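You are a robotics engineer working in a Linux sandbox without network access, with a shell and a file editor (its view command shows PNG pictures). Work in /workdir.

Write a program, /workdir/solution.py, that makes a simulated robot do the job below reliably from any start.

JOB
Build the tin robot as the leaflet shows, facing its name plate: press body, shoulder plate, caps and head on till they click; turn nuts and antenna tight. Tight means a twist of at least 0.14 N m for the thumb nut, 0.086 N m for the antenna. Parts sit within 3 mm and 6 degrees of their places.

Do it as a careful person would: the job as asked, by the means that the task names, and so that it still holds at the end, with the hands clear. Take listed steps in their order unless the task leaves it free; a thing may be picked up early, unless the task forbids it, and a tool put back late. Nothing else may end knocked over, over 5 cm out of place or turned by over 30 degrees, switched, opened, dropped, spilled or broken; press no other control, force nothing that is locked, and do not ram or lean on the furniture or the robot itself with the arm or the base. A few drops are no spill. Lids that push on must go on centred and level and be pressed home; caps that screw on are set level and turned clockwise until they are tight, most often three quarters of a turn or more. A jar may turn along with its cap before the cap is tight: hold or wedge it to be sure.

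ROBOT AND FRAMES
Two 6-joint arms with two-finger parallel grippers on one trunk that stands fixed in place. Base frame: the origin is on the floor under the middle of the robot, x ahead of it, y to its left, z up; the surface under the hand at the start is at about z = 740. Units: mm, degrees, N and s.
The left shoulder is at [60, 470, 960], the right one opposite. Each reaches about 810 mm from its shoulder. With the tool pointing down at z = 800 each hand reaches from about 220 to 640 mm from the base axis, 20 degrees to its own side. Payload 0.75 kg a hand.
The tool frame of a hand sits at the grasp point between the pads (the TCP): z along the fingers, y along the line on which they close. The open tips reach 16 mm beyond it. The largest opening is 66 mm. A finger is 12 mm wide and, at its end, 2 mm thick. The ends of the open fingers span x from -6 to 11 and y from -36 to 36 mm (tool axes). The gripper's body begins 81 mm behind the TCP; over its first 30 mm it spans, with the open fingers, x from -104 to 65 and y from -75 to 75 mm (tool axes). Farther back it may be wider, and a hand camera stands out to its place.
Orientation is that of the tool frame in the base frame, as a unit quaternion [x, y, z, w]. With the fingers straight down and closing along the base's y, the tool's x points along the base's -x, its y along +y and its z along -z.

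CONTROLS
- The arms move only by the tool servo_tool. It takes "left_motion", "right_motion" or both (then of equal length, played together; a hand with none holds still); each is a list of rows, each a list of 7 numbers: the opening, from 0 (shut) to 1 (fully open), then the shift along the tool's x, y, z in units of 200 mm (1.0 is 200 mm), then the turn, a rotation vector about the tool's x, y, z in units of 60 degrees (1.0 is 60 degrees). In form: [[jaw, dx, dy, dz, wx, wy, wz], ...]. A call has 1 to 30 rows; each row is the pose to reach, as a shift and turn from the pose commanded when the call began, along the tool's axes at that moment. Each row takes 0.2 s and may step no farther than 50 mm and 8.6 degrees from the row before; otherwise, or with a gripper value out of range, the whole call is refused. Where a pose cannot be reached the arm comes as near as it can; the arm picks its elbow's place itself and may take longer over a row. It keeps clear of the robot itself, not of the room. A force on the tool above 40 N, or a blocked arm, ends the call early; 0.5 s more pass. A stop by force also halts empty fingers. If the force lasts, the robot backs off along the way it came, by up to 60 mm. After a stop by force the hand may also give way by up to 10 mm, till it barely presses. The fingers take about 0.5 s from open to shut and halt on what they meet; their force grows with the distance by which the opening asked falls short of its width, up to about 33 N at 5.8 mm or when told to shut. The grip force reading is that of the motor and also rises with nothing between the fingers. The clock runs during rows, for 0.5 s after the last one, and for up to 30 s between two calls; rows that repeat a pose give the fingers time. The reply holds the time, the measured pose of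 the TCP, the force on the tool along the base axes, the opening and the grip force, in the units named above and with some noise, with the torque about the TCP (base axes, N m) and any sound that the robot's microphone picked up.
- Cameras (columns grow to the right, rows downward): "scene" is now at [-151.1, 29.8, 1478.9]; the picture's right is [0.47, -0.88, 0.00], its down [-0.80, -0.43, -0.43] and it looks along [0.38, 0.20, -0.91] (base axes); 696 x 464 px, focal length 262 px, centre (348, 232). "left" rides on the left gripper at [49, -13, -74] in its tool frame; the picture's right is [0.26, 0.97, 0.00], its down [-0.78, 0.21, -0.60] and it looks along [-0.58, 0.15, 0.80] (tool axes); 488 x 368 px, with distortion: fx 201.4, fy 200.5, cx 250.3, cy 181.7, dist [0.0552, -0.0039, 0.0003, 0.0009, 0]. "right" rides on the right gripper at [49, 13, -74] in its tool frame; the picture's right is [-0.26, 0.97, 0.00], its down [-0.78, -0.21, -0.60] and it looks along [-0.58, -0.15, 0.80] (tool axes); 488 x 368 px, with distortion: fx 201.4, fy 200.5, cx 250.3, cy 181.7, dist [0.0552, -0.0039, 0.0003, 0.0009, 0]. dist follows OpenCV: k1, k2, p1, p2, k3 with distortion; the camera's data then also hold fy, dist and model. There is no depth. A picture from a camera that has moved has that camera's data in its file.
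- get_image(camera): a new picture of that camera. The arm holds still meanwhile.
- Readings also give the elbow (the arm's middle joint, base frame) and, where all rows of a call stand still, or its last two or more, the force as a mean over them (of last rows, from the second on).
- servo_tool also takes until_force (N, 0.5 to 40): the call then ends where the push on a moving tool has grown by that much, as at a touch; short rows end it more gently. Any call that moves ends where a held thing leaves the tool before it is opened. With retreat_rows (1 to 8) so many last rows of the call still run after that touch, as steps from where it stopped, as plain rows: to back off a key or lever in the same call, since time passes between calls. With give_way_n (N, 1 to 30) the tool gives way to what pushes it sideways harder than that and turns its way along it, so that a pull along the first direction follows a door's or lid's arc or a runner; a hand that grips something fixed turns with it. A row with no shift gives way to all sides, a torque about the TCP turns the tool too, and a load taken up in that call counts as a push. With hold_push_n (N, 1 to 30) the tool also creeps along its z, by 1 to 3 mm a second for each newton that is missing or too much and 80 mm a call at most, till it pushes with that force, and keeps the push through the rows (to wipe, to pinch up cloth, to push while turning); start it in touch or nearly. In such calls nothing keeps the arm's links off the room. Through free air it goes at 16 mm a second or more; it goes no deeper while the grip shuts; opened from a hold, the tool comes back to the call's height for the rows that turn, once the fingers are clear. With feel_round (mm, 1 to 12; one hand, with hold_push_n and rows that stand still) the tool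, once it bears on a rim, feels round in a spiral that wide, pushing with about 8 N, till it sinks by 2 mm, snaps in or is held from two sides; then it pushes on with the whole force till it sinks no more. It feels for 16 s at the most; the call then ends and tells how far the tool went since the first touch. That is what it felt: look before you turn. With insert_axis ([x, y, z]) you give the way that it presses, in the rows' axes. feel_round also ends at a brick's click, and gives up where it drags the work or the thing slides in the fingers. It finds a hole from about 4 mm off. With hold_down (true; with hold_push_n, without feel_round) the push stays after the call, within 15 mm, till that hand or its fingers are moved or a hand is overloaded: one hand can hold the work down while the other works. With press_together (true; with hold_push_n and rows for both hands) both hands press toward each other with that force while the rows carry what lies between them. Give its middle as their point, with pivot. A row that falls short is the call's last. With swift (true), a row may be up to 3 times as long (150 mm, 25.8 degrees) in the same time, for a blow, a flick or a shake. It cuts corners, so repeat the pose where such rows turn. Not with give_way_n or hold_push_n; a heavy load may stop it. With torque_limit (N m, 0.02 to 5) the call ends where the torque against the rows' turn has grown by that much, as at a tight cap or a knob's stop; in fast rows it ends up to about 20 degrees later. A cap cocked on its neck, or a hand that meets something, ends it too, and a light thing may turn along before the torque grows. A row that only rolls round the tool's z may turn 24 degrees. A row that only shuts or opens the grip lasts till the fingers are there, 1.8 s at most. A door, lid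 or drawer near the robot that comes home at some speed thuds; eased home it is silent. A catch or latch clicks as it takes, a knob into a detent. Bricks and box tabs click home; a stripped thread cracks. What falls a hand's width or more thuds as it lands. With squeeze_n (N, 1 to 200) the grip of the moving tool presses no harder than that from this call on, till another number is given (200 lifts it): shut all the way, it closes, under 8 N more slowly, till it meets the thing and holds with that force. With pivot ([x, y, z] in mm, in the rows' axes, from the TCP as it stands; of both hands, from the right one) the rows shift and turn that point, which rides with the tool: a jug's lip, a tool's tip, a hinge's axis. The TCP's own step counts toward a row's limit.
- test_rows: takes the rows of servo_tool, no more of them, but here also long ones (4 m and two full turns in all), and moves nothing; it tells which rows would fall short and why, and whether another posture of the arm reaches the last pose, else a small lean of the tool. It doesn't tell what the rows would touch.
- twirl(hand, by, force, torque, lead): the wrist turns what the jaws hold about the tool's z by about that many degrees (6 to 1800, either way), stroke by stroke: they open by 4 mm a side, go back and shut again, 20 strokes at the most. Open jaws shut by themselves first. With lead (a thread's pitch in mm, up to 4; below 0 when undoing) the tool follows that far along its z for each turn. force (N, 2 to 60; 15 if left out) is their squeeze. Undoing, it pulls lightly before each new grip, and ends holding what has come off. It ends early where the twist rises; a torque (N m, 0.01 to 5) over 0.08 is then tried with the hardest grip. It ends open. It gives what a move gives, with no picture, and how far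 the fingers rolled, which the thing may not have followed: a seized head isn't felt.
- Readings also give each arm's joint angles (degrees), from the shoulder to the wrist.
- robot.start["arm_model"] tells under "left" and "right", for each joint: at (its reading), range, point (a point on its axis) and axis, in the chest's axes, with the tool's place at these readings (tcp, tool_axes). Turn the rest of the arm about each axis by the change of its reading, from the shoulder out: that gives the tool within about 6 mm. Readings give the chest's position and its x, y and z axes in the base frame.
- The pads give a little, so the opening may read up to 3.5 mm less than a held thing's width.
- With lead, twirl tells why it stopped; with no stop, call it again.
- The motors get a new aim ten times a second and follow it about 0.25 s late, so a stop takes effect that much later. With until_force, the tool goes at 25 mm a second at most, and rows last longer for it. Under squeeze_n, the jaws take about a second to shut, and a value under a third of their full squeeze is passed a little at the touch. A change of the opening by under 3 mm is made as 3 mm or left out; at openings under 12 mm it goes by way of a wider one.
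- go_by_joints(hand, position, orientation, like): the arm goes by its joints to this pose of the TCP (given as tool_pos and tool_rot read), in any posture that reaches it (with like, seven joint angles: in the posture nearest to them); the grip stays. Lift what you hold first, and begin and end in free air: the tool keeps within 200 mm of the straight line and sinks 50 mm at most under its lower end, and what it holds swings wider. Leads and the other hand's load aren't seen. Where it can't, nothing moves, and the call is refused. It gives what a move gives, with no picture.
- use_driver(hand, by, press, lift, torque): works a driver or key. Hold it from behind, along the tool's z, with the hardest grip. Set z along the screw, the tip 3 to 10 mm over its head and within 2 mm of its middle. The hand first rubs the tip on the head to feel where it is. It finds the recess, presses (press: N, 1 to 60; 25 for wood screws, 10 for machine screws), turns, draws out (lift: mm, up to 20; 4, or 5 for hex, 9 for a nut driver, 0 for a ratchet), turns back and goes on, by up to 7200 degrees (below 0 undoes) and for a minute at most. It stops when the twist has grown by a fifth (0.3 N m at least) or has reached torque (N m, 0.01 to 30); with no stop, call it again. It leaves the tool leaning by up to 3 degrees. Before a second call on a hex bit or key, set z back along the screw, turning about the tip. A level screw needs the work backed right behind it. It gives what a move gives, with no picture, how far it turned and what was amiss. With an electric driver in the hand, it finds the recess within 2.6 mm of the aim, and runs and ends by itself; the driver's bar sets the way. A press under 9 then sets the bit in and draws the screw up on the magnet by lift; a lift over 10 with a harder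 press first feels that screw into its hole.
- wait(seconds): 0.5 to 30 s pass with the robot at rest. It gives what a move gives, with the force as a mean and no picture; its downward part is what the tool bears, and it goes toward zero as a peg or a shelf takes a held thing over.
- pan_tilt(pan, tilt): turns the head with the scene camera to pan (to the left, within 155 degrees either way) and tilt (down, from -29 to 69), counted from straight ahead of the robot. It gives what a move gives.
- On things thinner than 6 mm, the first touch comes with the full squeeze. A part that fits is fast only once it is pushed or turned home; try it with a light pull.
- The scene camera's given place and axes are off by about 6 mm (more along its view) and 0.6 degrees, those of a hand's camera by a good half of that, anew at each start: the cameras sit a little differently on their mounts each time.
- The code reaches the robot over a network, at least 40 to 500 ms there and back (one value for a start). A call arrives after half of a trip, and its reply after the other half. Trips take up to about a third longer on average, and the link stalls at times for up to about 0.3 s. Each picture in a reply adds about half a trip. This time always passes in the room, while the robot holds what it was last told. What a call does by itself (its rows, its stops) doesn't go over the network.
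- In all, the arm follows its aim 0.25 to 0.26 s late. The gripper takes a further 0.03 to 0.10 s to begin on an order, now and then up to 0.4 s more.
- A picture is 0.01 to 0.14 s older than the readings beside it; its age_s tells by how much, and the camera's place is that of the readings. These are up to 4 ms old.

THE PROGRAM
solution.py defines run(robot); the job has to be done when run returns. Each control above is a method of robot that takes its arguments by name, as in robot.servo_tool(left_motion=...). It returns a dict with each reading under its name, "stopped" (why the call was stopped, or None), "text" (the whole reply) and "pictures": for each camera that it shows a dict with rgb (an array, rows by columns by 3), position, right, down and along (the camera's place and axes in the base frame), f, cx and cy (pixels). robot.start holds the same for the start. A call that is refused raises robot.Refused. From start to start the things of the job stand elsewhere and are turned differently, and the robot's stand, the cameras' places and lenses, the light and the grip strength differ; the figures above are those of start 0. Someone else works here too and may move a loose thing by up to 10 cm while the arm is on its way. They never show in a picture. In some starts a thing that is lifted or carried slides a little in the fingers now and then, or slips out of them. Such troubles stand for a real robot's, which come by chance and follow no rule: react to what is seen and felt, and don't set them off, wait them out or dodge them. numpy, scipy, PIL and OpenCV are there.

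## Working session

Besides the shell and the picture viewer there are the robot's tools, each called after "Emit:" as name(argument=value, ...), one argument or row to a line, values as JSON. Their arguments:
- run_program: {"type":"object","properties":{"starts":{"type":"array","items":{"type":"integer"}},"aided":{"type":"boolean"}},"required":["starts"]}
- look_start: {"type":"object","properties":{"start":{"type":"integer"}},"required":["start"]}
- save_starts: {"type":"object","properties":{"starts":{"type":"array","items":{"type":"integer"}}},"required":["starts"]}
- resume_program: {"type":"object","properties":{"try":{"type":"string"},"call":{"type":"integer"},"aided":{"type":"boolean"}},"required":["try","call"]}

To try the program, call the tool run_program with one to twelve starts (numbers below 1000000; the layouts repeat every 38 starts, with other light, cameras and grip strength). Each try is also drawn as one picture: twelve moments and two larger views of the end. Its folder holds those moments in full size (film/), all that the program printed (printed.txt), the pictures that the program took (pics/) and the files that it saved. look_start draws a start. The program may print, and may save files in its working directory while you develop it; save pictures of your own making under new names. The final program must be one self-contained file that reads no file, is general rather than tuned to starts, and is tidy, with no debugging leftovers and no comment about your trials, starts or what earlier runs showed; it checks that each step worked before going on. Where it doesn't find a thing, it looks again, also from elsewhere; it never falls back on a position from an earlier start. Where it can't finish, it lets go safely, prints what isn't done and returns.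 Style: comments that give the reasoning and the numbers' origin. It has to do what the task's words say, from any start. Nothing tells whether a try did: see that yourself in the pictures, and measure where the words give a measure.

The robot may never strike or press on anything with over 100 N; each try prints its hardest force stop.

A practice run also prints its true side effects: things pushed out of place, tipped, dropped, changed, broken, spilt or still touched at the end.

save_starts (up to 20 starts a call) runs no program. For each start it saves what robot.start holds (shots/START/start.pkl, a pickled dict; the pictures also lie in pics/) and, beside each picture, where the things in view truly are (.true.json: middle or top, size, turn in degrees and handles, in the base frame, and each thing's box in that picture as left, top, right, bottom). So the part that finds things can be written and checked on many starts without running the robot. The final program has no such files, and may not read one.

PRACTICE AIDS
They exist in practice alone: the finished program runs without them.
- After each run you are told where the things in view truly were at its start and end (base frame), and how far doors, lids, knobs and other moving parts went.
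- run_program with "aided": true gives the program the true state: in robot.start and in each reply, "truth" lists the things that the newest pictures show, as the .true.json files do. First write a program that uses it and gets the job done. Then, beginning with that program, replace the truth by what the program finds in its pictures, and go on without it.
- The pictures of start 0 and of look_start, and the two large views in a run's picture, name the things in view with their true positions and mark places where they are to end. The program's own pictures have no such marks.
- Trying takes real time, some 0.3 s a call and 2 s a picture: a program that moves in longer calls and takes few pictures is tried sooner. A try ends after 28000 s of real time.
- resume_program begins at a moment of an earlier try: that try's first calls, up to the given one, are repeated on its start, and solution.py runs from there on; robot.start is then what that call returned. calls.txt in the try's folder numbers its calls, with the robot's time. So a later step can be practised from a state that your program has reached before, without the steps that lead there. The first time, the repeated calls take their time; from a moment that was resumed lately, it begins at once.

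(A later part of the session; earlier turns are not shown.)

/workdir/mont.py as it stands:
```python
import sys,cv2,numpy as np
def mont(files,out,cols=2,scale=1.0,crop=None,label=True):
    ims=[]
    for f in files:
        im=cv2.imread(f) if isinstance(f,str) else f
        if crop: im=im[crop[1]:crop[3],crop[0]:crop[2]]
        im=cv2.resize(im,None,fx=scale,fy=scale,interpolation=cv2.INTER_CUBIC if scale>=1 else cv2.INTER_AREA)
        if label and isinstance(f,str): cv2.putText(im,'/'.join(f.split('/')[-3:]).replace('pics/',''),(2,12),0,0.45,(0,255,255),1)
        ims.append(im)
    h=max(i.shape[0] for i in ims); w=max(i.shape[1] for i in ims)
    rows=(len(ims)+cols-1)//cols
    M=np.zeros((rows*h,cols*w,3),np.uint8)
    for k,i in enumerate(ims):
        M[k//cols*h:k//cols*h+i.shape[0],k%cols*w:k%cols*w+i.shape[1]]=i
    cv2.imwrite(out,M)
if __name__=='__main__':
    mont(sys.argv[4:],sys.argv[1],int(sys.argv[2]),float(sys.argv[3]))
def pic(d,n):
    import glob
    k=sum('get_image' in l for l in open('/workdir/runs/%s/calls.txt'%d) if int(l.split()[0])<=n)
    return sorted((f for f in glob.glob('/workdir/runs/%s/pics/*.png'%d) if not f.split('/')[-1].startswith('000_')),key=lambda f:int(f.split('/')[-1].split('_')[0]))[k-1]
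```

```bash
cd /workdir && sed -n 330,660p src/i_build.py
```

```text
        step.spin, gate = spin, step.gates[0]
        self.travel(arm, self.stroke(step, H, arm.grasp.grip, step.spin, 0.5)[1])
        self.gauge([arm], part, self.neighbours(step))
        arm.land(self.tool_at(step, gate + 16), self.tool_at(step, gate + self.HOVER), 2)
        postures = [arm.posture(self.tool_at(step, d), None, 0.5) for d in (gate / 2, step.stop, gate + 25)]
        point = apply(self.goal(step, 0.7 * gate), part.shape.centre * [1, 1, 0])
        watched = self.watch(self.right, point, [part, self.built(step.host)], [q for q in postures if q is not None])
        return [arm] + [self.right] * watched

    def feed(self, step, viewers):
        end, self.lead = step.stop + self.left.grasp.grip.short, np.zeros(6)
        if step.kind == 'panel':
            self.tuck_panel(step)
        else:
            for gate in step.gates:
                if self.whereabouts(step)[0] > gate + 8:
                    self.slide(step, gate + 4)
                tucked = step.kind == 'motor' and gate == step.gates[-1] and self.tuck_motor(step)
                if not tucked and not self.enter(step, gate, viewers):
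                    return
            self.slide(step, end - 1.5)
        if not step.finish and end + 1.5 < self.whereabouts(step)[0] < step.gates[-1] - 4:
            self.slide(step, end - 6)       # The soft arm needs more lead against a tight hole.

    def corner_first(self, step, slope):
        """Returns a function for the tool's pose with the part tilted onto one of its front corners.

        That corner is the one which leaves the arm the most room; x counts toward its side."""
        def poses(side):
            corner = shift(side * step.part.shape.high[0], step.part.shape.low[1])
            return lambda distance, x, y, share: self.tool_at(step, distance, to_step(
                shift(side * x, y) @ corner @ turn(Y, side * share * slope[1]) @ turn(X, share * slope[0]) @ inv(corner)))

        return min(map(poses, BOTH), key=lambda at: at(step.gates[0], 0, 0, 1)[2, 2]
                   + 9 * (self.left.posture(at(step.gates[0], 0, 0, 1.2)) is None))

    def tuck_motor(self, step):
        """The motor's pocket is square-edged and narrower than a landing's scatter. So a corner of the motor dips
        3 mm into it and slides to the pocket's corner, whose walls guide the rest. Returns whether it went in."""
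        arm, gate, at = self.left, step.gates[-1], self.corner_first(step, (7, 5))
        for _ in range(3):
            arm.land(at(gate + 5, -3, 3, 1), at(gate - 3.5, -3, 3, 1), 2, free=False)
            note('  tuck', *self.whereabouts(step), arm.force)
            arm.glide(at(gate - 4, 3, -3, 1), at(gate - 5, 3, -3, 0), at(gate - 9, 1, -1, 0), step=1.5)
            note('  tuck', *self.whereabouts(step), arm.force)
            if self.whereabouts(step)[0] < gate - 3:
                return True
        return False

    def tuck_panel(self, step):
        """The panel's slot leaves it 0.5 mm each way, and a corner that catches would swing it in the fingers.

        So one corner goes in first, leaning on the front wall and then on the slot's end, which guide the rest."""
        arm, (wall, slot), at = self.left, step.gates, self.corner_first(step, (0, 12))
        arm.land(at(wall + 8, -4, 1.5, 1), at(slot + 3.5, -4, 1.5, 1), 2, free=False)
        note('  tuck', *self.whereabouts(step), arm.force)
        arm.glide(at(slot + 3.5, -4, -1.8, 1), at(slot - 5, -4, -1.5, 1), step=1.5)
        note('  tuck', *self.whereabouts(step), arm.force)
        arm.glide(at(slot - 5, 1.5, -1.2, 0.75), at(slot - 5, 2.2, -1, 0), at(slot - 10, 1, -0.5, 0), at(step.stop, 0, 0, 0), step=1.5)
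        note('  tuck', *self.whereabouts(step), arm.force)

    def put_on(self, step):
        """Brings the part onto its pins, and checks with both cameras that it has not just slid in the fingers."""
        arm, part = self.left, step.part
        for _ in range(3):
            viewers = self.approach(step)
            self.line_up(step, viewers, step.gates[0] + self.HOVER)
            # A click can't be undone, so the faces get a last look from the side.
            if part.kind in PATCHES and not np.allclose(self.read_faces(viewers[-1], part)[0], np.eye(4)):
                raise Trouble('the %s is held the wrong way round' % part.kind)
            self.feed(step, viewers)
            self.belief.loosen(part.guess, [0.5, 0, 1.5, 0, 3, 0])
            self.gauge(viewers, part, self.neighbours(step))
            distance, error = self.whereabouts(step)
            note('  in place', distance, error)
            if step.finish == 'press' and arm.clicked:
                return viewers
            # Of a key that is in, only half of its round wing shows, which tells its angle poorly.
            if (distance < step.enough + arm.grasp.grip.short and np.linalg.norm(error[:3]) < 3
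                    and np.linalg.norm(error[3:]) < (20 if part.kind == 'key' else 6)):
                return viewers
            if not self.draw_out(step):
                break
        raise Trouble('the %s stops %.0f mm short of its place' % (part.kind, distance))

    def pull(self, step):
        """Takes the held part back off its pins. Returns False if it is caught there.

        A pull on a caught part would lift the stand. It shows as the arm staying behind in the first 10 mm.
        A part that still rests on top of its pins can't be caught."""
        arm, start, distance = self.left, self.left.T, self.whereabouts(step)[0]
        way = self.goal(step)[:3, :3] @ step.way
        arm.glide(shift(*(-10 * way)) @ start, step=3)
        if distance < step.gates[0] - 2 and self.whereabouts(step)[0] < distance + 4.5:
            arm.glide(start, step=3)
            return False
        arm.glide(shift(*(-way * max(step.gates[0] + self.HOVER + 5 - distance, 12))) @ start, step=6)
        return True

    def draw_out(self, step):
        """Pulls the held part off, unless a thread or a catch has it. Returns False, with the hand empty, if it stays."""
        fast = self.left.clicked if step.finish == 'press' else step.finish and self.whereabouts(step)[0] < step.stop + 1.5
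        if not fast and self.pull(step):
            return True
        note('  caught', self.whereabouts(step)[0])
        self.leave(step)
        return False

    def seat(self, step, spread, distance=0.0):
        """From now on the step's part counts as a piece of the robot."""
        self.put(step.part, self.built(step.host), shift(*(-step.way * distance)) @ step.seat, spread)
        step.part.built, step.spin = True, 0

    def leave(self, step):
        """Lets go of the part in its place."""
        arm, grip = self.left, self.left.grasp.grip
        self.seat(step, [0.7, 0.7, 1.5, 0.7, 0.7, 2.5], step.stop if step.finish == 'screw' else grip.short)
        self.let_go(arm, grip.width + (5 if grip.short else 10), max(step.gates[0] - 20, 0) + 35)

    def locate(self, step, viewers):
        """Measures the part where it sits, or else higher up on its pins. Returns False if it is seen at neither."""
        part, others = step.part, self.neighbours(step)
        self.belief.loosen(self.built('stand').guess, [0.5, 0.5, 0, 0, 0, 0.4])
        for viewer in viewers:
            viewer.shoot()
        start, before, results = self.belief.save(), self.whereabouts(step)[0], []
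        for distance in [before, *np.arange(0, step.gates[0] + 4, 4)]:
            self.belief.restore(start)
            if results:
                self.belief.loosen(part.guess, [1, 1, 2, 2, 2, 4])
                part.guess.move([*step.way * (before - distance), 0, 0, 0])
            results.append((self.fit(viewers, [part] + others, (8, 4, 2))[part], self.belief.save()))
            if results[-1][0] > 0.6 or len(results) == 1 and part in self.hidden:
                self.belief.restore(results[-1][1])
                note('placed', step.kind, results[-1][0], *self.whereabouts(step))
                return True
        found, best = max(results, key=lambda result: result[0] + 0.08 * (result is results[0]))
        self.belief.restore(best)
        note('placed', step.kind, found, *self.whereabouts(step))
        return found > FOUND

    def misfit(self, step):
        """How far the part is off its place, as a share of the 3 mm and 6 degrees that the job allows.

        The head's and the arms' play adds to that of the plate and the hip under them, so it counts for more."""
        distance, error = self.whereabouts(step)
        error[5] *= 1.4 if step.kind in SWINGING else REPEAT.get(step.kind) != ROUND
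        if step.kind == 'key':
            error[[2, 4]] = 0       # Its wing sinks as far as the hole's play allows, whatever is done.
        return max(math.hypot(distance, *error[:3]) / 3, np.linalg.norm(error[3:]) / 6)

    def hover(self, step):
        """Brings the open hand over a part that sits on the robot. Returns False if there is no room to grip it."""
        arm, part = self.left, step.part
        steepest = 50 if step.kind in (*SWINGING, 'key') else 20 * (step.kind in RACKED)
        options = [Grasp(g.grip, g.spin, g.tilt, room=10) for g in grasps(part.kind)
                   if abs(g.tilt) <= steepest and not g.skew and (g.grip.final or step.kind == 'arm')]
        for _, grasp in self.best_holds(arm, part, self.obstacles([part, part.host]), options):
            self.park(self.right)
            self.travel(arm, arm.posture(part.T @ grasp.H @ shift(0, 0, -self.BACK), None, 0.5), Arm.FULL)
            arm.grasp = grasp
            return True
        return False

    def take_hold(self, step):
        T = step.part.T @ self.left.grasp.H
        self.left.land(T @ shift(0, 0, -30), T, 4, self.left.grasp.gape)

    def nudge(self, step, excess):
        """Grips the part and moves it to its place, and farther by a share `excess`, as the fingers and the pile give."""
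        arm, part = self.left, step.part
        self.take_hold(step)
        arm.grip(0)
        distance, error = self.whereabouts(step)
        error[5] *= REPEAT.get(step.kind) != ROUND
        arm.glide(self.tool_at(step, -1.5 - 0.5 * max(distance, 0), -error * [0, 0, 0, 0, 0, excess]), step=2)
        note('  nudged', step.kind, distance, error, arm.force)
        self.seat(step, [0.7, 0.7, 1.5, 1, 1, 3])
        self.let_go(arm, arm.grasp.gape, self.BACK)

    def measure(self, step):
        """Locates a part on the robot with the left camera. The key is viewed from the side, as only its rim shows from above."""
        if step.kind == 'key':
            self.park(self.right)
            self.watch(self.left, step.part.centre, [step.part, self.built(step.host)])
            self.belief.loosen(step.part.guess, [3, 0, 0, 0, 0, 0])
        else:
            self.hover(step)
        return self.locate(step, [self.left])

    def verify(self, step, viewers):
        """Sees to it that a part that was let go sits in its place. Returns False if it isn't there at all."""
        if viewers and self.locate(step, viewers) and self.misfit(step) < 0.6:
            return True
        excess, before = -0.2, 0.0
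        for nudges in range(5):
            if not self.measure(step):
                return False
            if self.misfit(step) < 0.6 or nudges == 4 or not self.hover(step):
                break
            if step.kind == 'key':
                self.look([self.left], self.neighbours(step), reaches=(8, 4, 2))
            # The excess grows while the part stays turned the same way, and is dropped once it has overshot.
            angle = self.whereabouts(step)[1][5]
            excess, before = (excess + 0.7) * (angle * before >= 0), angle
            self.nudge(step, excess)
        if self.misfit(step) > 1:
            print('The %s could not be set quite in its place.' % step.kind)
        return True

    def take_off(self, step):
        """Pulls at a part that doesn't seem to get fast. Returns whether it came off; it is then set down on the table."""
        arm, part = self.left, step.part
        arm.grip(0, squeeze_n=200)
        self.put(part, arm, inv(arm.T) @ part.T, [1.2, 0.3, 0.8, 1.5, 2, 1], arm.grasp.grip.pad)
        part.built, arm.failures = False, 0
        if not self.pull(step):
            self.seat(step, [0.3, 0.3, 1, 0.3, 0.3, 1])
            return False
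        self.put_away(arm)
        return True

    def follow_stand(self, step, spin):
        """A stroke may rock the stand along by some millimetres and turn it, so it is measured anew."""
        self.belief.loosen(self.built('stand').guess, [2, 2, 0, 0, 0, spin])
        self.belief.loosen(step.part.guess, [0, 0, 1, 0, 0, 0])
        self.look([self.left], self.neighbours(step) + [step.part], reaches=(12, 8, 4, 2), search=16)
        return self.robot_seen

    def screw(self, step):
        """Runs the part down its thread in strokes of the wrist, then tightens it by the torque that is read."""
        arm = self.left
        width, sense, slipped, idle = arm.grasp.grip.width, arm.linkage.sign, False, 0
        arm.grip(width + 14)
        self.park(self.right)
        for _ in range(18):
            if not arm.sure:
                arm.regain_aim()
            arm.roll(-165 - sense * arm.aim[5], 23.5)
            if not self.follow_stand(step, 1.5):
                raise Trouble('the stand is not where it was')
            # With the fingertips where its bottom began, the pads hold the part all the way down its thread.
            # The wrist's axis is near the pads' edge, where a part that gets tight may be squeezed out;
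            # so on the last two turns it is taken nearer their middle.
            axis, last = self.goal(step), self.whereabouts(step)[0] < 1.8
            ahead = unit(np.cross(arm.T[:3, 1], -axis[:3, 2]))
            T = pose(apply(axis, [0, 0, step.stop + 16.2]), np.c_[ahead, np.cross(ahead, axis[:3, 2]), -axis[:3, 2]])
            T = T @ shift(-2.5 if slipped else -1.3 * last)
            arm.land(raised(T, 6), T, 2, free=False)
            arm.lean = np.zeros(6)
            # This squeeze holds twice the torque that ends a stroke, and slips before it harms the thread.
            arm.play([arm.command(arm.posture(T, None, 0.5), arm.lean)] * 3, 0, squeeze_n=round(380 / width))
            if arm.opening < width / 2:
                raise Trouble('the fingers find no %s on the thread' % step.kind)
            # A stop comes 0.25 s late, so the last strokes are slower.
            by, rate = (270, 9) if last else (300, 16)
            stopped = slipped or arm.roll(by, rate, torque_limit=0.08)
            note('  stroke', self.whereabouts(step)[0], arm.T[:3, 3] - T[:3, 3], arm.opening, arm.q[5], arm.twist, stopped)
            if stopped and self.tighten(step):
                self.let_go(arm, width + 14, 40)
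                if not self.follow_stand(step, 5):
                    self.check_stand()
                return
            slipped, idle = arm.opening < width - 3.5, idle + (last and not stopped)
            if idle > 4 and not slipped and step.kind == 'nut':
                # A nut that fell may stand upside down, which doesn't show. It then spins without taking the thread.
                if self.take_off(step):
                    self.lay(step.part, step.part.T @ shift(0, 0, step.part.shape.high[2]) @ UNDER)
                    raise Trouble('the nut does not take the thread')
                idle = 0
            arm.grip(width + 14)
        raise Trouble('the %s does not get tight' % step.kind)

    def tighten(self, step):
        """The wrist's own friction reads as up to 0.08 N m, and the reading scatters by 0.03 N m."""
        arm, twists = self.left, []
        least = arm.grasp.grip.width - 3.5
        if arm.opening > least:
            arm.grip(0, squeeze_n=200)
        while arm.opening > least:
            if len(twists) > 1 and np.mean(twists[-2:]) > step.torque + 0.12:
                return True
            if len(twists) == 9 or abs(arm.aim[5]) > 170:
                break
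            arm.roll(3, 1.5)
            twists.append(arm.twist)
            note('  twist', arm.twist, arm.q[5], arm.aim[5], arm.opening)
        return False

    def press(self, step, T):
        """Pushes harder and harder with the tool at T, till there is a click or the hand slides past the part's place.

        Push fits take up to 25 N; the push stays under the 40 N at which the robot stops by itself."""
        arm = self.left
        way = self.goal(step)[:3, :3] @ step.way
        rest = arm.command(arm.posture(T, None, 0.5), arm.lean)
        for force in range(14, 60, 7):
            if not arm.clicked and self.push(step) < 31 and (arm.T - T)[:3, 3] @ way < 2.5:
                arm.play([rest + arm.bend(way * force)] * 2)
                note('  press', force, *self.whereabouts(step), arm.force, (arm.T - T)[:3, 3])
        T = shift(*way * max((arm.T - T)[:3, 3] @ way, 0)) @ T
        arm.play([arm.command(arm.posture(T, None, 0.5), arm.lean)])

    def push_home(self, step):
        """A fit may be tighter than the pads' friction; the fingertips then push on the part from above."""
        arm, (point, jaw) = self.left, PUSHES[step.kind]
        if not self.hover(step):
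            raise Trouble('the left hand can not get at the %s again' % step.kind)
        if not self.locate(step, [arm]):
            return
        step.pushes += 1
        if step.pushes % 3:
            T = self.goal(step) @ pose(point, arm.grasp.H) @ shift(-3.6, 0, -16.2)
            arm.grip(jaw)
            arm.land(raised(T, 50), T, 4, free=False)
            self.press(step, T)
            arm.glide(raised(T, 60), step=12)
            if not arm.clicked:
                raise Trouble('the %s does not click' % step.kind)
        else:
            # Either its click was missed, or it is not the way round that it seemed to be. A pull tells which.
            self.take_hold(step)
            if self.take_off(step):
                self.lose(step.part)
                raise Trouble('the %s does not take hold' % step.kind)
            self.let_go(arm, arm.grasp.gape, self.BACK)
```

```bash
cd /workdir && cat src/j_job.py; sed -n 236,260p src/h_handle.py
```

```text
# ---------------------------------------------------------------------------
# The job: the leaflet's steps in turn, each tried again from a fresh look when it fails.
# ---------------------------------------------------------------------------

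class Job(Builder):
    TRIES = 9

    def open_step(self):
        return next((step for step in self.steps if not step.done), None)

    def choose(self, step):
        """The nearest loose part for the step, after a look at the table."""
        kin = [part for part in self.kit if part.kind == step.kind and not part.built]
        self.take_stock([])
        if not any(part in self.parts for part in kin):
            self.take_stock([part.root for part in kin])
        if not any(part in self.parts for part in kin):
            # What fell may be propped up against something, in a way that no draft explains.
            for point in sorted(self.puzzles, key=lambda point: np.linalg.norm(point - kin[0].root.whence))[:2]:
                self.shove(point, min(kin[0].shape.radius, 40))
            raise Trouble('the %s was not found' % step.kind)
        return min((part for part in kin if part in self.parts), key=lambda part: np.linalg.norm(part.centre - self.left.linkage.shoulder))

    def set_up(self):
        self.take_stock(self.kit)
        if not self.built('stand').guess:
            raise Trouble('the stand was not found')
        self.prepare_site()
        note_stage(self, 'set up')

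    def carry_out(self, step):
        """Takes up the step where the last attempt left it."""
        arm, viewers = self.left, []
        if step.begun:
            self.check_stand()
        step.begun = True
        if arm.held and arm.held is not step.part:
            self.put_away(arm)
        if not (step.part and step.part.built):
            if not arm.held:
                step.part = self.choose(step)
                self.fetch(step.part, self.final_grasps(step))
                arm.clicked = False
                note_stage(self, 'held ' + step.kind)
                if arm.thudded:
                    raise Trouble('something was heard to fall')
            viewers = self.put_on(step)
            if step.finish == 'press':
                self.press(step, self.tool_at(step, 0, self.lead))
            if step.finish == 'screw':
                self.seat(step, [0.3, 0.3, 1, 0.3, 0.3, 1], step.stop)
            else:
                self.leave(step)
        elif step.finish == 'screw':
            if not (self.hover(step) and self.locate(step, [arm])):
                self.look_for(step)
                if not self.hover(step):
                    raise Trouble('the left hand can not get at the %s again' % step.kind)
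            self.take_hold(step)
        if step.finish == 'press' and not arm.clicked:
            viewers = []
            self.push_home(step)
        if step.finish == 'screw':
            self.screw(step)
        elif not self.verify(step, viewers):
            self.look_for(step)
        self.park(self.right)
        step.done = True
        note_stage(self, 'done ' + step.kind)

    def look_for(self, step):
        """The part is not seen in its place. If it isn't on the table either, the light has hidden it."""
        part = step.part
        part.built = False
        self.lose(part)
        self.take_stock([part])
        if part.guess:
            step.done = False
            raise Trouble('the %s has fallen off' % part.kind)
        print('The %s is not clearly seen in its place, but it is nowhere else.' % part.kind)
        self.seat(step, [0.7, 0.7, 1.5, 0.7, 0.7, 2.5])

    def straighten(self):
        """Tightening the antenna swings the head round in its neck; the arms have as much play, and the key works out."""
        for step in reversed(self.steps):
            if step.kind in (*SWINGING, 'key'):
                self.belief.loosen(step.part.guess, [0.7, 0.7, 0.7, 1, 1, 3])
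                if not self.verify(step, []) and not step.finish:
                    self.look_for(step)

    def audit(self):
        """Looks the robot over from round about, for what sits loosely on it may have been knocked off."""
        self.check_stand()
        loose, best = [step for step in self.steps if step.done and not step.finish], {}
        parts = [part for part in self.kit if part.built]
        for arm, yaws in product(self.arms, ((-60, -40, -80), (0, 15, -15), (60, 40, 80))):
            q = self.viewpoint(arm, np.mean([part.centre for part in parts], axis=0), yaws, (30, 45, 15))
            if loose and q is not None and not arm.held:
                self.park(arm.other)
                self.travel(arm, q, Arm.FULL)
                for step in loose:
                    self.belief.loosen(step.part.guess, [0.4, 0.4, 0.1, 0.1, 0.1, 0.5])
                found = self.look([arm], parts, reaches=(8, 4, 2), search=24)
                best.update({step: max(found[step.part], best.get(step, 0)) for step in loose
                             if self.robot_seen and self.seen[step.part] >= 20})
        note('audit', {step.kind: round(share, 2) for step, share in best.items()})
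        for step in loose:
            if not (self.verify(step, []) if step.kind == 'key' else best.get(step, 1) > FOUND):
                self.look_for(step)
        self.left.thudded = self.right.thudded = False

    def advance(self):
        """Does the first step that is still open. Returns False if there is none, and a last look finds all in order."""
        step = self.open_step()
        if step is None or self.left.thudded:
            self.audit()
        if step is None:
            self.straighten()
        else:
            self.carry_out(step)
        return step is not None

    def back_off(self, arm):
        """Draws an empty hand out from between things, along its fingers if it can."""
        if arm.jaw < arm.opening + 2:
            arm.grip(arm.opening + 12)
        if self.gaps(arm, arm.balls(), self.obstacles()).min() < 15:
            for T in (arm.T @ shift(0, 0, -35), raised(arm.T, 35)):
                if arm.posture(T, arm.q, 0.5) is not None:
                    arm.glide(T, step=10)
                    break

    def recover(self, thorough):
        """Brings both hands into free air, empty. What came from the rack can't stand, so it is kept at first."""
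        step = self.open_step()
        for arm in self.arms:
            part, feeding = arm.held, False
            if part and step and part is step.part and self.built('stand').guess:
                distance, error = self.whereabouts(step)
                feeding = distance < step.gates[0] + self.HOVER + 3 and np.linalg.norm(error[:3]) < 15
            if part and self.empty(arm):
                # What left the fingers over its pins has most likely slid down them; that is checked later.
                if feeding:
                    self.seat(step, [0.7, 0.7, 1.5, 0.7, 0.7, 2.5], step.stop * (step.finish == 'screw'))
                else:
                    self.lose(part)
            elif part and arm.stops > 1:
                # A load that keeps the arm from moving has caught on something.
                self.lose(part)
            if not arm.held:
                self.back_off(arm)
            elif feeding:
                self.draw_out(step)
        for arm in self.arms:
            if arm.held and (thorough or arm.held.kind not in RACKED):
                self.put_away(arm)

    def check_stand(self):
        """A mishap may have shifted the stand, so an empty hand's camera measures it anew."""
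        stand = self.built('stand')
        if not stand.guess:
            self.take_stock([stand])
        if not stand.guess:
            raise Trouble('the stand was not found')
        for arm in self.arms:
            q = None if arm.held else self.viewpoint(arm, stand.centre, (0, 25, -25, 50, -50), (25, 12, 40))
            if q is not None:
                self.park(arm.other)
                self.travel(arm, q, Arm.FULL)
                self.belief.loosen(stand.guess, [3, 3, 0, 0, 0, 3])
                self.sight(arm, stand, 24)
                return

    def attempt(self, action):
        for tries in range(self.TRIES):
            try:
                if tries:
                    self.recover(tries % 3 == 0)
                return action()
            except (Trouble, ArithmeticError, LookupError, StopIteration, ValueError) as trouble:
                print('Trouble: %s.' % trouble)
                note_error(trouble)
                note_stage(self, 'TROUBLE %s' % trouble)
        raise Trouble('it failed %d times over' % self.TRIES)

    def finish(self):
        self.recover(True)
        for arm in self.arms:
            self.park(arm)

    def run(self):
        try:
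            self.attempt(self.set_up)
            if all(self.attempt(self.advance) for _ in range(2 * len(self.steps))):
                raise Trouble('parts keep falling off')
            print('The robot is built.')
        except Trouble as trouble:
            left = [step.kind for step in self.steps if not step.done] or ['the last check']
            print('Giving up, as %s. Not done: %s.' % (trouble, ', '.join(left)))
        try:
            self.attempt(self.finish)
        except Trouble:
            print('The hands could not be taken clear.')


def run(robot):
    Job(robot).run()
            if self.fit([arm], together, (8, 4, 2), 24 if angle else search)[part] > (0.65 if angle else FOUND + 0.1 * (not part.built)):
                break
        else:
            if part.built and part.host:
                raise Trouble('the %s is not seen in its place' % part.kind)
            self.seek(arm, part)
        part.doubted = False

    def close_on(self, arm, part, grasp):
        """Grips the part. Returns False, with the hand still empty, if the part isn't where it was."""
        planned, grip = part.T, grasp.grip
        self.park(arm.other)
        self.travel(arm, arm.posture(self.tool_for(planned, grasp) @ shift(0, 0, -self.BACK), None, 0.5), Arm.FULL)
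        for search in (24, 0, 0):
            before = part.T
            self.sight(arm, part, search)
            T = self.tool_for(part.T, grasp)
            if np.linalg.norm(part.centre - apply(planned, part.shape.centre)) > 25:
                part.misses = 0         # Someone has moved it, which is not the grasp's fault.
                return False
            if not self.room(arm, part, part.T, grasp, self.obstacles([part, part.host])):
                return False
            change = to_step(inv(before) @ part.T)
            if np.linalg.norm(change[:3]) < 3 and np.linalg.norm(change[3:]) < 6:
                break
```

```bash
cd /workdir && cat make.py; ls; ls runs/090_start236 | head -30; ls dev* 2>/dev/null; cat hv2.py
```

```text
import glob,re,ast,sys
text=''.join(open(f).read() for f in sorted(glob.glob('/workdir/src/*.py')))
text=''.join(l for l in text.splitlines(True) if not re.match(r'\s*note(_\w+)?\(',l))
ast.parse(text); assert 'note' not in re.sub(r'#.*','',text), [l for l in text.splitlines() if 'note' in l]
open(sys.argv[1] if len(sys.argv)>1 else '/workdir/final.py','w').write(text); print(len(text.splitlines()),'lines')
__pycache__
dev.py
devsol.py
devsol2.py
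dimfit.py
dims.pkl
dr.py
dry.py
e1.py
e10.py
e11.py
e12.py
e2.py
e3.py
e4.py
e5.py
e6.py
e7.py
e8.py
e9.py
ed.py
endview.py
ev.py
ev074.png
ev075.png
ev080.png
ev081.png
ev082.png
ev089.png
ev089a.png
ev089b.png
f.sh
fallback1.py
fallback2.py
fallback3.py
fallback4.py
fin.py
final.py
hv.py
hv2.py
lay
lay2
lib0.py
m1.png
m2.png
make.py
mm.py
models.py
mont.py
ms.py
o.sh
o1.txt
o2.txt
old
out.txt
p1.txt
p2.txt
p2c.py
pert.py
pics
probe.py
raketest.py
rebuild.py
res_0.pkl
res_2.pkl
resume.py
rp.py
runs
shots
show.py
sm.sh
solution.py
src
src_bak1
src_bak10
src_bak11
src_bak12
src_bak13
src_bak14
src_bak15
src_bak16
src_bak2
src_bak3
src_bak4
src_bak5
src_bak6
src_bak7
src_bak8
src_bak9
start0
stocksol.py
t.py
t1.py
t10.py
t11.pkl
t11.py
t12.py
t13.py
t2.py
t3.py
t4.py
t5.py
t6.py
t7.py
t8.py
t9.py
tint_0.pkl
tint_1.pkl
tint_2.pkl
tint_3.pkl
topview.py
tr.py
v
v1.png
xp.py
calls.txt
film
film.png
pics
printed.txt
solution.py
dev.py
devsol.py
devsol2.py
from pert import *
extras={'a':Grip((8,0,-2),Y,3.8,False),'b':Grip((8,0,3),Y,3.8,False)}
for s in map(int,sys.argv[1:]):
    try: sc=make(s,0)
    except Exception as e: print(s,'no layout'); continue
    st=sc.built('stand'); site=sc.choose_site()[0]
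    if np.linalg.norm(site-st.T[:2,3])>=25: sc.lay(st,shift(*(site-st.T[:2,3]))@st.T)
    for step in sc.steps:
        step.part=next(p for p in sc.kit if p.kind==step.kind and not p.built); sc.seat(step,[.1]*6); step.done=True
    k=sc.steps[9]; p=k.part; o=[]
    for d in (2.5,):
        sc.seat(k,[.1]*6,d); sc.put(p,p.host,inv(p.host.T)@shift(0,0,-2.5)@p.T,[.1]*6)
        obs=sc.obstacles([p,p.host])
        for name,grips in (('old',GRIPS['key'][:2]),('a',[extras['a']]),('b',[extras['b']])):
            GRIPS['key']+=extras.values()
            opts=[Grasp(g,sp,t,room=10) for g in grips for sp in (0,180) for t in [*range(-50,51,10),-55,-45,45,55]]
            for a in sc.arms[:1]:
                h=sc.best_holds(a,p,obs,opts); o.append('%s %s %s'%(name,a.side[0],sorted({abs(g.tilt) for c,g in h})[:1]))
            del GRIPS['key'][-2:]
    dd=st.T[:3,3]-sc.left.linkage.shoulder
    print(s,'r%d rel%d'%(np.hypot(*dd[:2]),wrap(heading(st.T[:3,0])-heading(dd))),' | '.join(o),flush=True)
```

```bash
cd /workdir && cat devsol.py; cat resume.py; cat dev.py | head -150; cat ed.py
```

```text
import sys; sys.path.insert(0,'/workdir')
from xp import *
def run(robot):
    if robot.start['time_s']>1:
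        exec(open('/workdir/resume.py').read(),dict(globals(),robot=Rec(robot))); return
    sc=Job(Rec(robot)); n=int(os.getcwd().split('start')[-1])
    if 4180<=n<4300:
        sc.attempt(lambda: sc.take_stock(sc.kit)); save(sc,'stock'); json.dump(list(G.every.values()),open('/workdir/lay/%d.json'%(n%38),'w'))
        os.system('cp ck_%d.pkl /workdir/lay/%d.pkl; rm -f ck_*.pkl'%(G.n,n%38)); robot.pan_tilt(pan=150,tilt=-25); return
    if 1000<=n<2000:
        exec(open('/workdir/e4.py').read(),globals())
        K=['leg','cap','motor','foot','crown','arm','head','nut','antenna','hip','body','ring','shoulder']; k=(n*7)%13
        droptest(sc,(K[k:]+K[:k])*2,n)
    else:
        if 2000<=n<3000:
            old=Builder.press
            Builder.press=lambda s,step,T: None if s.left.held else old(s,step,T)
        if 5000<=n<6000:
            old=Builder.press
            Builder.press=lambda s,step,T: None if step.pushes<3 and step in (s.steps[7],s.steps[14],s.steps[17]) else old(s,step,T)
        old2=Job.carry_out; once=[]
        def hook(s,step):
            if 3000<=n<3500 and step.kind=='nut' and not once:
                once.append(1); p=s.choose(step); s.lay(p,p.T@shift(0,0,14)@UNDER); note('HOOK nut flipped in the model')
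            if 3500<=n<3800 and step.kind=='shoulder' and not once:
                once.append(1); k=s.steps[9]; s.hover(k); s.take_hold(k); a=s.left; a.grip(0)
                a.glide(shift(*(s.goal(k)[:3,0]*75))@a.T,step=6); a.grip(30); a.glide(raised(a.T,60)); note('HOOK key dropped')
            return old2(s,step)
        Job.carry_out=hook
        sc.run()
    note_stage(sc,'end'); report(sc)
sc=load('052_start1/ck_510.pkl',robot)
step=sc.steps[10]; step.part=p=sc.first('panel'); arm=sc.left
sc.fetch(p,sc.final_grasps(step))
sc.travel(arm,arm.posture(downward((540,380,790),20)@turn(X,35))); arm.grip(40); sc.lose(p)
try: sc.attempt(sc.carry_out,step)
except Trouble as e: print(e)
note_stage(sc,'end'); sc.finish(); report(sc)
import glob as _g, pickle, sys, os, time, json
for _f in sorted(_g.glob('/workdir/src/*.py')): exec(compile(open(_f).read(),_f,'exec'))
from mont import mont
np.set_printoptions(linewidth=200,suppress=True,precision=2)
def overlay(sightings,scale=3,crop=True,pad=12,size=None,flip=True):
    pic=sightings[0].picture
    im=cv2.resize(np.clip(pic.rgb[:,:,::-1],0,255).astype(np.uint8),None,fx=scale,fy=scale,interpolation=cv2.INTER_CUBIC)
    act=lay_out(sightings,2.0); pts=[]
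    for s in act:
        s.find_edges(3); s.pull(.9)
        for uv,sh in zip(s.uv,s.shares):
            p=(uv+.5)*scale-.5; pts.append(p)
            cv2.circle(im,(int(p[0]*16),int(p[1]*16)),12,(0,255,0) if sh>.4 else (255,0,255),-1,cv2.LINE_AA,4)
    if crop and pts:
        pts=np.array(pts); lo=pts.min(0); hi=pts.max(0); c=(lo+hi)/2; h=int(max(hi-lo)/2+pad*scale)
        im=cv2.getRectSubPix(im,(2*h,2*h),(round(c[0])-.5,round(c[1])-.5))
    if size: im=cv2.resize(im,(size,int(size*im.shape[0]/im.shape[1])),interpolation=cv2.INTER_AREA if im.shape[1]>size else cv2.INTER_CUBIC)
    return cv2.rotate(im,cv2.ROTATE_180) if flip else im
NAME={'robot stand':'stand','robot foot':'foot','robot leg':'leg','hip plate':'hip','spring motor':'motor','chest panel':'panel','winding key':'key','robot arm':'arm','neck ring':'ring','crown disc':'crown','thumb nut':'nut','robot body':'body','shoulder plate':'shoulder','robot head':'head','shoulder cap':'cap','antenna':'antenna'}
def truth_pose(t):
    n=NAME[t['name']]; T=shift(*t['centre'])@turn(Z,t['yaw'])@turn(X,t['tilt'])@shift(*-SHAPES[n].centre)
    if n not in('panel','key') and t['foot_top_z'][0]<742:
        T[2,3]+=740-(apply(T,SHAPES[n].vertices)[:,2].min() if t['tilt']>45 else T[2,3])
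    return n,T
def sub(f,a,b,n=1):
    p=f if '/' in f else '/workdir/src/'+f.removesuffix('.py')+'.py'
    s=open(p).read(); assert a in s,(f,a); open(p,'w').write(s.replace(a,b,n))
def cut(f,a,b,new):
    "replace from the start of a up to the start of b (or the end of file)"
    p=f if '/' in f else '/workdir/src/'+f.removesuffix('.py')+'.py'
    s=open(p).read(); i=s.index(a); j=s.index(b,i+1) if b else len(s); open(p,'w').write(s[:i]+new+s[j:])
```

```bash
cd /workdir && cat xp.py; ls runs/*/ck_*.pkl | awk -F/ '{print $2}' | sort | uniq -c | tail -20; cat runs/090_start236/printed.txt | tail -5; tail -3 runs/090_start236/calls.txt; grep -n "STAGE\|stage\|ck_" runs/088_start224/out.txt | tail -30
```

```text
# helpers for experiments
import dev
from dev import *
import pickle as _p
class G: every={}; n=0; t0=time.time(); quiet=False
def note(*a):
    if not G.quiet: open('out.txt','a').write('%d '%G.n+' '.join('%.2f'%x if isinstance(x,float) else str(x) for x in a)+'\n')
def note_joints(arm):
    if G.quiet: return
    import re
    T,ax,pt=arm.linkage.frames(arm.q); M=np.array(eval(re.search(arm.side+r'_ft_torque: (\[.*?\])',arm.text).group(1)))
    tau=np.cross(ax,T[:3,3]-pt)@arm.force/1000+ax@M
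    open('joints.txt','a').write(' '.join('%.3f'%x for x in np.r_[G.n,arm.side=='left',arm.sure,arm.q,arm.aim,arm.lean,tau])+'\n')
def note_fit(sc,viewers,views,parts,found,seen,jump):
    if G.quiet: return
    note('    fit',''.join(v.side[0] for v in viewers),' '.join('%s %.2f/%d'%(p.kind,found[p],seen[p]) for p in parts),'jump %.1f'%jump)
    for v,S in zip(viewers,views): cv2.imwrite('ov_%04d%s.jpg'%(G.n,v.side[0]),overlay(S,2,False))
def note_drafts(view,blob,best):
    note('    blob',len(blob),view.ground(blob.mean(0),12)[0][:2].round(),' | '.join('%s %s %d g%d q%.2f l%d'%(d.part.kind,'xyz'[np.abs(d.rest[2,:3]).argmax()]+'+-'[int(d.rest[2,:3].sum()<0)],heading((d.P@inv(d.rest))[:3,0]),d.gain,d.quality,d.lead) for d in sorted(best,key=lambda d:-d.lead)[:3]))
def note_error(e):
    if not isinstance(e,Trouble):
        import traceback; note('EXCEPTION',traceback.format_exc())
def note_view(sc,arm,point):
    if not G.quiet: sc.truth=sc.robot.truth; save(sc,'view',point)
def note_stage(sc,tag):
    if G.quiet: return
    sc.truth=sc.robot.truth; save(sc,tag)
    k=tag.split()[-1]
    if sc.truth and tag.startswith('done'):
        for cam in ('left',): 
            note('   truth',[(np.round(to_step(inv(truth_pose(st)[1])@truth_pose(t)[1]),1).tolist()) for st in sc.truth if st['name']=='robot stand' for t in sc.truth if NAME.get(t['name'])==k and t['foot_top_z'][0]>750])
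def report(sc):
    seen={}
    def grab(cam):
        sc.robot.get_image(camera=cam)
        for t in sc.robot.truth or []: seen[t['name'],tuple(np.round(t['centre']))]=t
    grab('scene'); st=sc.built('stand')
    for arm,yaw,z in ((sc.left,0,200),(sc.right,0,200)):
        p=st.T[:3,3]+z*Z; f=heading(p-arm.linkage.shoulder)
        for pitch,d in product((45,30,60),(200,240,280)):
            q=arm.posture(sc.aimed(arm,p,downward(p,f+yaw,pitch),d,(0,-.5)))
            if q is not None and sc.gaps(arm,arm.balls(q),sc.obstacles()).min()>15:
                sc.travel(arm,q,66); grab(arm.side); sc.park(arm); break
    json.dump(list(seen.values()),open('final.json','w'))
for _k in ('note_error','note_stage','note','note_joints','note_fit','note_drafts','note_view'): setattr(dev,_k,globals()[_k])
class Rec:
    "wraps the robot: counts calls and logs"
    def __init__(s,robot,n0=0): s.r=robot; s.start=robot.start; s.Refused=robot.Refused; G.n=n0; s.truth=robot.start.get('truth'); s.log=open('log.txt','a'); s.last=robot.start
    def __getattr__(s,k):
        f=getattr(s.r,k)
        def call(**kw):
            t0=time.time()
            try: r=f(**kw)
            except s.Refused as e:
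                note('REFUSED',k,e); raise
            G.n+=1; s.last=r
            if r.get('truth'):
                s.truth=r['truth']
                for t in r['truth']: G.every[t['name'],tuple(np.round(t['centre']))]=t
            t=r['text']; s.log.write('#%d %s %s real %.1f\n%s\n'%(G.n,k,{a:(b if 'motion' not in a else len(b)) for a,b in kw.items()},time.time()-t0,t if k!='get_image' else '')); s.log.flush()
            extra=[l for l in t.split('\n') if l and k!='get_image' and not l.startswith(('time_s','left_','right_','chest','head pan','left joints allow','right joints allow'))]
            if extra: note('  >>',k,' | '.join(extra)[:400])
            return r
        return call
class _P(_p.Pickler):
    def persistent_id(s,o):
        if isinstance(o,Rec): return 'robot'
        if o is Finder.UNKNOWN: return 'unknown'
        if isinstance(o,Shape):
            for k,v in SHAPES.items():
                if o is v: return 'shape:'+k
        if isinstance(o,Grip):
            for k,v in GRIPS.items():
                if o in v: return 'grip:%s:%d'%(k,v.index(o))
class _U(_p.Unpickler):
    def persistent_load(s,i): return s.robot if i=='robot' else Finder.UNKNOWN if i=='unknown' else SHAPES[i[6:]] if i[0]=='s' else GRIPS[i.split(':')[1]][int(i.split(':')[2])]
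def save(obj,tag='',point=None):
    obj.point=point
    for a in obj.arms: a.picture.maps={}
    _P(open('ck_%d.pkl'%G.n,'wb')).dump((G.n,obj)); note('CHECKPOINT',tag,'real %.0f'%(time.time()-G.t0))
def load(path,robot=None):
    u=_U(open('/workdir/runs/'+path,'rb')); u.robot=robot; G.n,obj=u.load()
    new=[Step(*s) for s in STEPS]
    for a,b in zip(getattr(obj,'steps',[]),new):
        a.__dict__.update({k:v for k,v in b.__dict__.items() if k not in('part','spin','done','begun') and (k!='pushes' or k not in a.__dict__)}); a.__dict__.setdefault('begun',False)
    for a in obj.arms: a.__dict__.setdefault('clicked',False); a.__dict__.setdefault('thudded',False); a.__dict__.setdefault('calls',0); a.__dict__.setdefault('stops',0); a.__dict__.setdefault('failures',0); a.picture.maps={}
    if hasattr(obj.left,'grasp') and not hasattr(obj.left.grasp.grip,'flat'): obj.left.grasp.grip.flat=False; obj.left.grasp.grip.short=0
    for p in obj.kit: p.__dict__.setdefault('ups',RESTS[p.kind][:1]); p.__dict__.setdefault('doubted',False); p.__dict__.setdefault('misses',0); p.__dict__.setdefault('whence',np.zeros(3))
    return obj
def stub(sc,things,extra=()):
    for n,T in [truth_pose(t) for t in things if t['name'] in NAME]+list(extra):
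        if n not in('key','panel'): sc.lay(Part(n),T)
def hull(pts): return ConvexHull(np.array(pts,float)).equations
class Aided(Builder):
    def seek(s,arm,part):
        c=[truth_pose(t)[1] for t in s.robot.truth if NAME.get(t['name'])==part.kind]
        note('SEEK',part.kind,len(c))
        if c and part.host is None: s.lay(part,min(c,key=lambda T:np.linalg.norm(T[:3,3]-part.T[:3,3])))
        s.fit([arm],[part],(12,8,4,2),30)
def setup4(robot):
    sc=Aided(robot); R=lambda k,up,x,y,yaw:(k,shift(x,y)@turn(Z,yaw)@resting(SHAPES[k],np.array(up,float)))
    things=json.load(open('/workdir/shots/4/pics/000_scene.true.json'))['things']
    stub(sc,things,[R('shoulder',Z,328.4,-37.9,65),R('head',Y,364+3,-385-7,-30),R('cap',Z,534,-101,0),R('cap',Z,640,-215,0),R('antenna',Y,594,-110,66),R('rack',Z,635.3,361.8,-84)])
    rack=sc.parts[-1]
    for n,T in [truth_pose(t) for t in things]:
        if n in('key','panel'): sc.put(Part(n),rack,inv(rack.T)@T,[1,.5,.5,2,1,1])
    sc.parts[0].built=True
    sc.fixtures=[(shift(712,156,740),LEAFLET)]; sc.table=hull([(270,-620),(270,790),(980,790),(980,-620)])
    sc.steps=[Step(*s) for s in STEPS]
    return sc
def nearest(sc,step):
    step.part=min((p for p in sc.parts if p.kind==step.kind and not p.built),key=lambda p:np.linalg.norm(p.centre-sc.left.linkage.shoulder))
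def do(sc,k):
    step=sc.steps[k]; nearest(sc,step); sc.fetch(step.part,sc.final_grasps(step)); save(sc,'held %d %s'%(k,step.kind))
    v=sc.put_on(step); save(sc,'in %d'%k)
    if step.finish=='screw': sc.screw(step)
    else:
        if step.finish=='press': sc.press(step)
        sc.leave(step,v)
    save(sc,'done %d %s'%(k,step.kind))
def why(sc,arm,part,g,P=None,obs=None):
    P=part.T if P is None else P; T=sc.tool_for(P,g); q=arm.posture(T)
    if q is None: return 'ik'
    way=[q]+[arm.posture(U,q,2.0) for U in (T@shift(0,0,-20),T@shift(0,0,-sc.BACK),raised(T,30))]
    if any(p is None for p in way): return 'ik2'
    b=np.concatenate([arm.balls(p,g.gape) for p in way[:3]])
    o=['low %.1f self %.1f'%(b[:,2].min()-740,part.shape.gaps(apply(inv(P),b[:,:3]),b[:,3]).min())]
    for p in sc.parts:
        d=p.shape.gaps(apply(inv(p.T),b[:,:3]),b[:,3]).min()
        if d<6 and p is not part: o.append('%s %.1f'%(p.kind,d))
    o.append('fix %.1f'%min(s.gaps(apply(inv(U),b[:,:3]),b[:,3]).min() for U,s in sc.fixtures)); o.append('tab %.1f'%(b[:,2]-b[:,3]-740)[b[:,3]>=5].min())
    return ' '.join(o)
def why_seat(sc,step,g):
    arm=sc.left; out=[]
    for spin in range(0,360,max(REPEAT.get(step.kind,360),90)):
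        way=[arm.posture(sc.goal(step,d,spin)@g.H,None,3.) for d in (step.gates[0]+20,step.gates[0],step.gates[0]/2,0)]
        if any(q is None for q in way): out.append('ik'); continue
        b=np.concatenate([arm.balls(q,g.grip.width+6) for q in way])
        out.append(str([(p.kind,round(float(d),1)) for p in sc.parts if p is not step.part for d in [p.shape.gaps(apply(inv(p.T),b[:,:3]),b[:,3]).min()] if d<4]))
    return out
def dry(sc,verbose=True):
    fin=lambda g:g.grip.final and not g.tilt; moves=0; fails=[]; t0=time.time()
    site=sc.choose_site(); st=sc.built('stand'); cor=sc.corridor(st.T[:2,3],site)
    if np.linalg.norm(site-st.T[:2,3])>=25:
        for p in sc.loose():
            if sc.within(p,cor):
                try: a,g,P=sc.next_move(p,[g for g in grasps(p.kind) if fin(g)],cor); sc.lay(p,P); moves+=1
                except Trouble as e: fails.append('clear '+p.kind)
        sc.lay(st,shift(*(site-st.T[:2,3]))@st.T)
    clear=moves
    for step in sc.steps:
        nearest(sc,step); t=time.time(); f=sc.final_grasps(step); p=step.part
        try:
            for n in range(5):
                a,g,P=sc.next_move(p,f)
                if verbose: print(step.kind,a.side,g.grip.centre,g.spin,g.tilt,p.centre,P is not None and P[:3,3],'%.1f'%(time.time()-t))
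                if P is None: break
                sc.lay(p,P); moves+=1
            else: fails.append('loop '+p.kind)
        except Trouble as e:
            fails.append(p.kind)
            if verbose:
                print(e,p.centre,time.time()-t)
                for g in grasps(p.kind):
                    if (g.tilt==0 or p.T[2,2]<.5 and abs(g.tilt) in (40,50)) and g.spin%180==0 and verbose>1: print('    ',g.grip.centre,g.spin,g.tilt,[why(sc,a,p,g) for a in sc.arms],why_seat(sc,step,g) if g.tilt==0 else '')
        sc.put(p,sc.built(step.host),step.seat,np.ones(6)); p.built=True
    return site,clear,moves,fails,round(time.time()-t0)
def tr(robot,name,sc=None):
    robot.get_image(camera='right'); 
    note('TRUTH',[(t['centre'],t['yaw'],t['tilt'],t['foot_top_z']) for t in robot.truth if name in t['name']])
     12 072_start6046
     10 073_start152
     11 073_start160
     15 073_start161
     11 073_start162
     14 073_start164
     11 073_start171
     11 073_start177
     11 073_start181
      9 073_start183
     13 073_start189
     22 076_start208
     40 078_start4258
     35 078_start4263
     25 078_start4268
     21 078_start4274
     27 079_start4258
     33 079_start4263
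     29 079_start4268
     21 079_start4274
right_joint angles: [10.0, -12.5, 0.0, 100.2, -0.1, 84.9, -77.5]
right_elbow: [53.0, -471.0, 1266.1]
chest position: [-0.3, 0.0, 960.2]
chest axes: [[1.0, 0.0, 0.0002], [0.0, 1.0, 0.0], [-0.0002, 0.0, 1.0]]
head pan, tilt: [-0.1, 50.0]
316 583.6 s get_image
317 584.0 s get_image
318 586.0 s waitgrep: runs/088_start224/out.txt: No such file or directory
```

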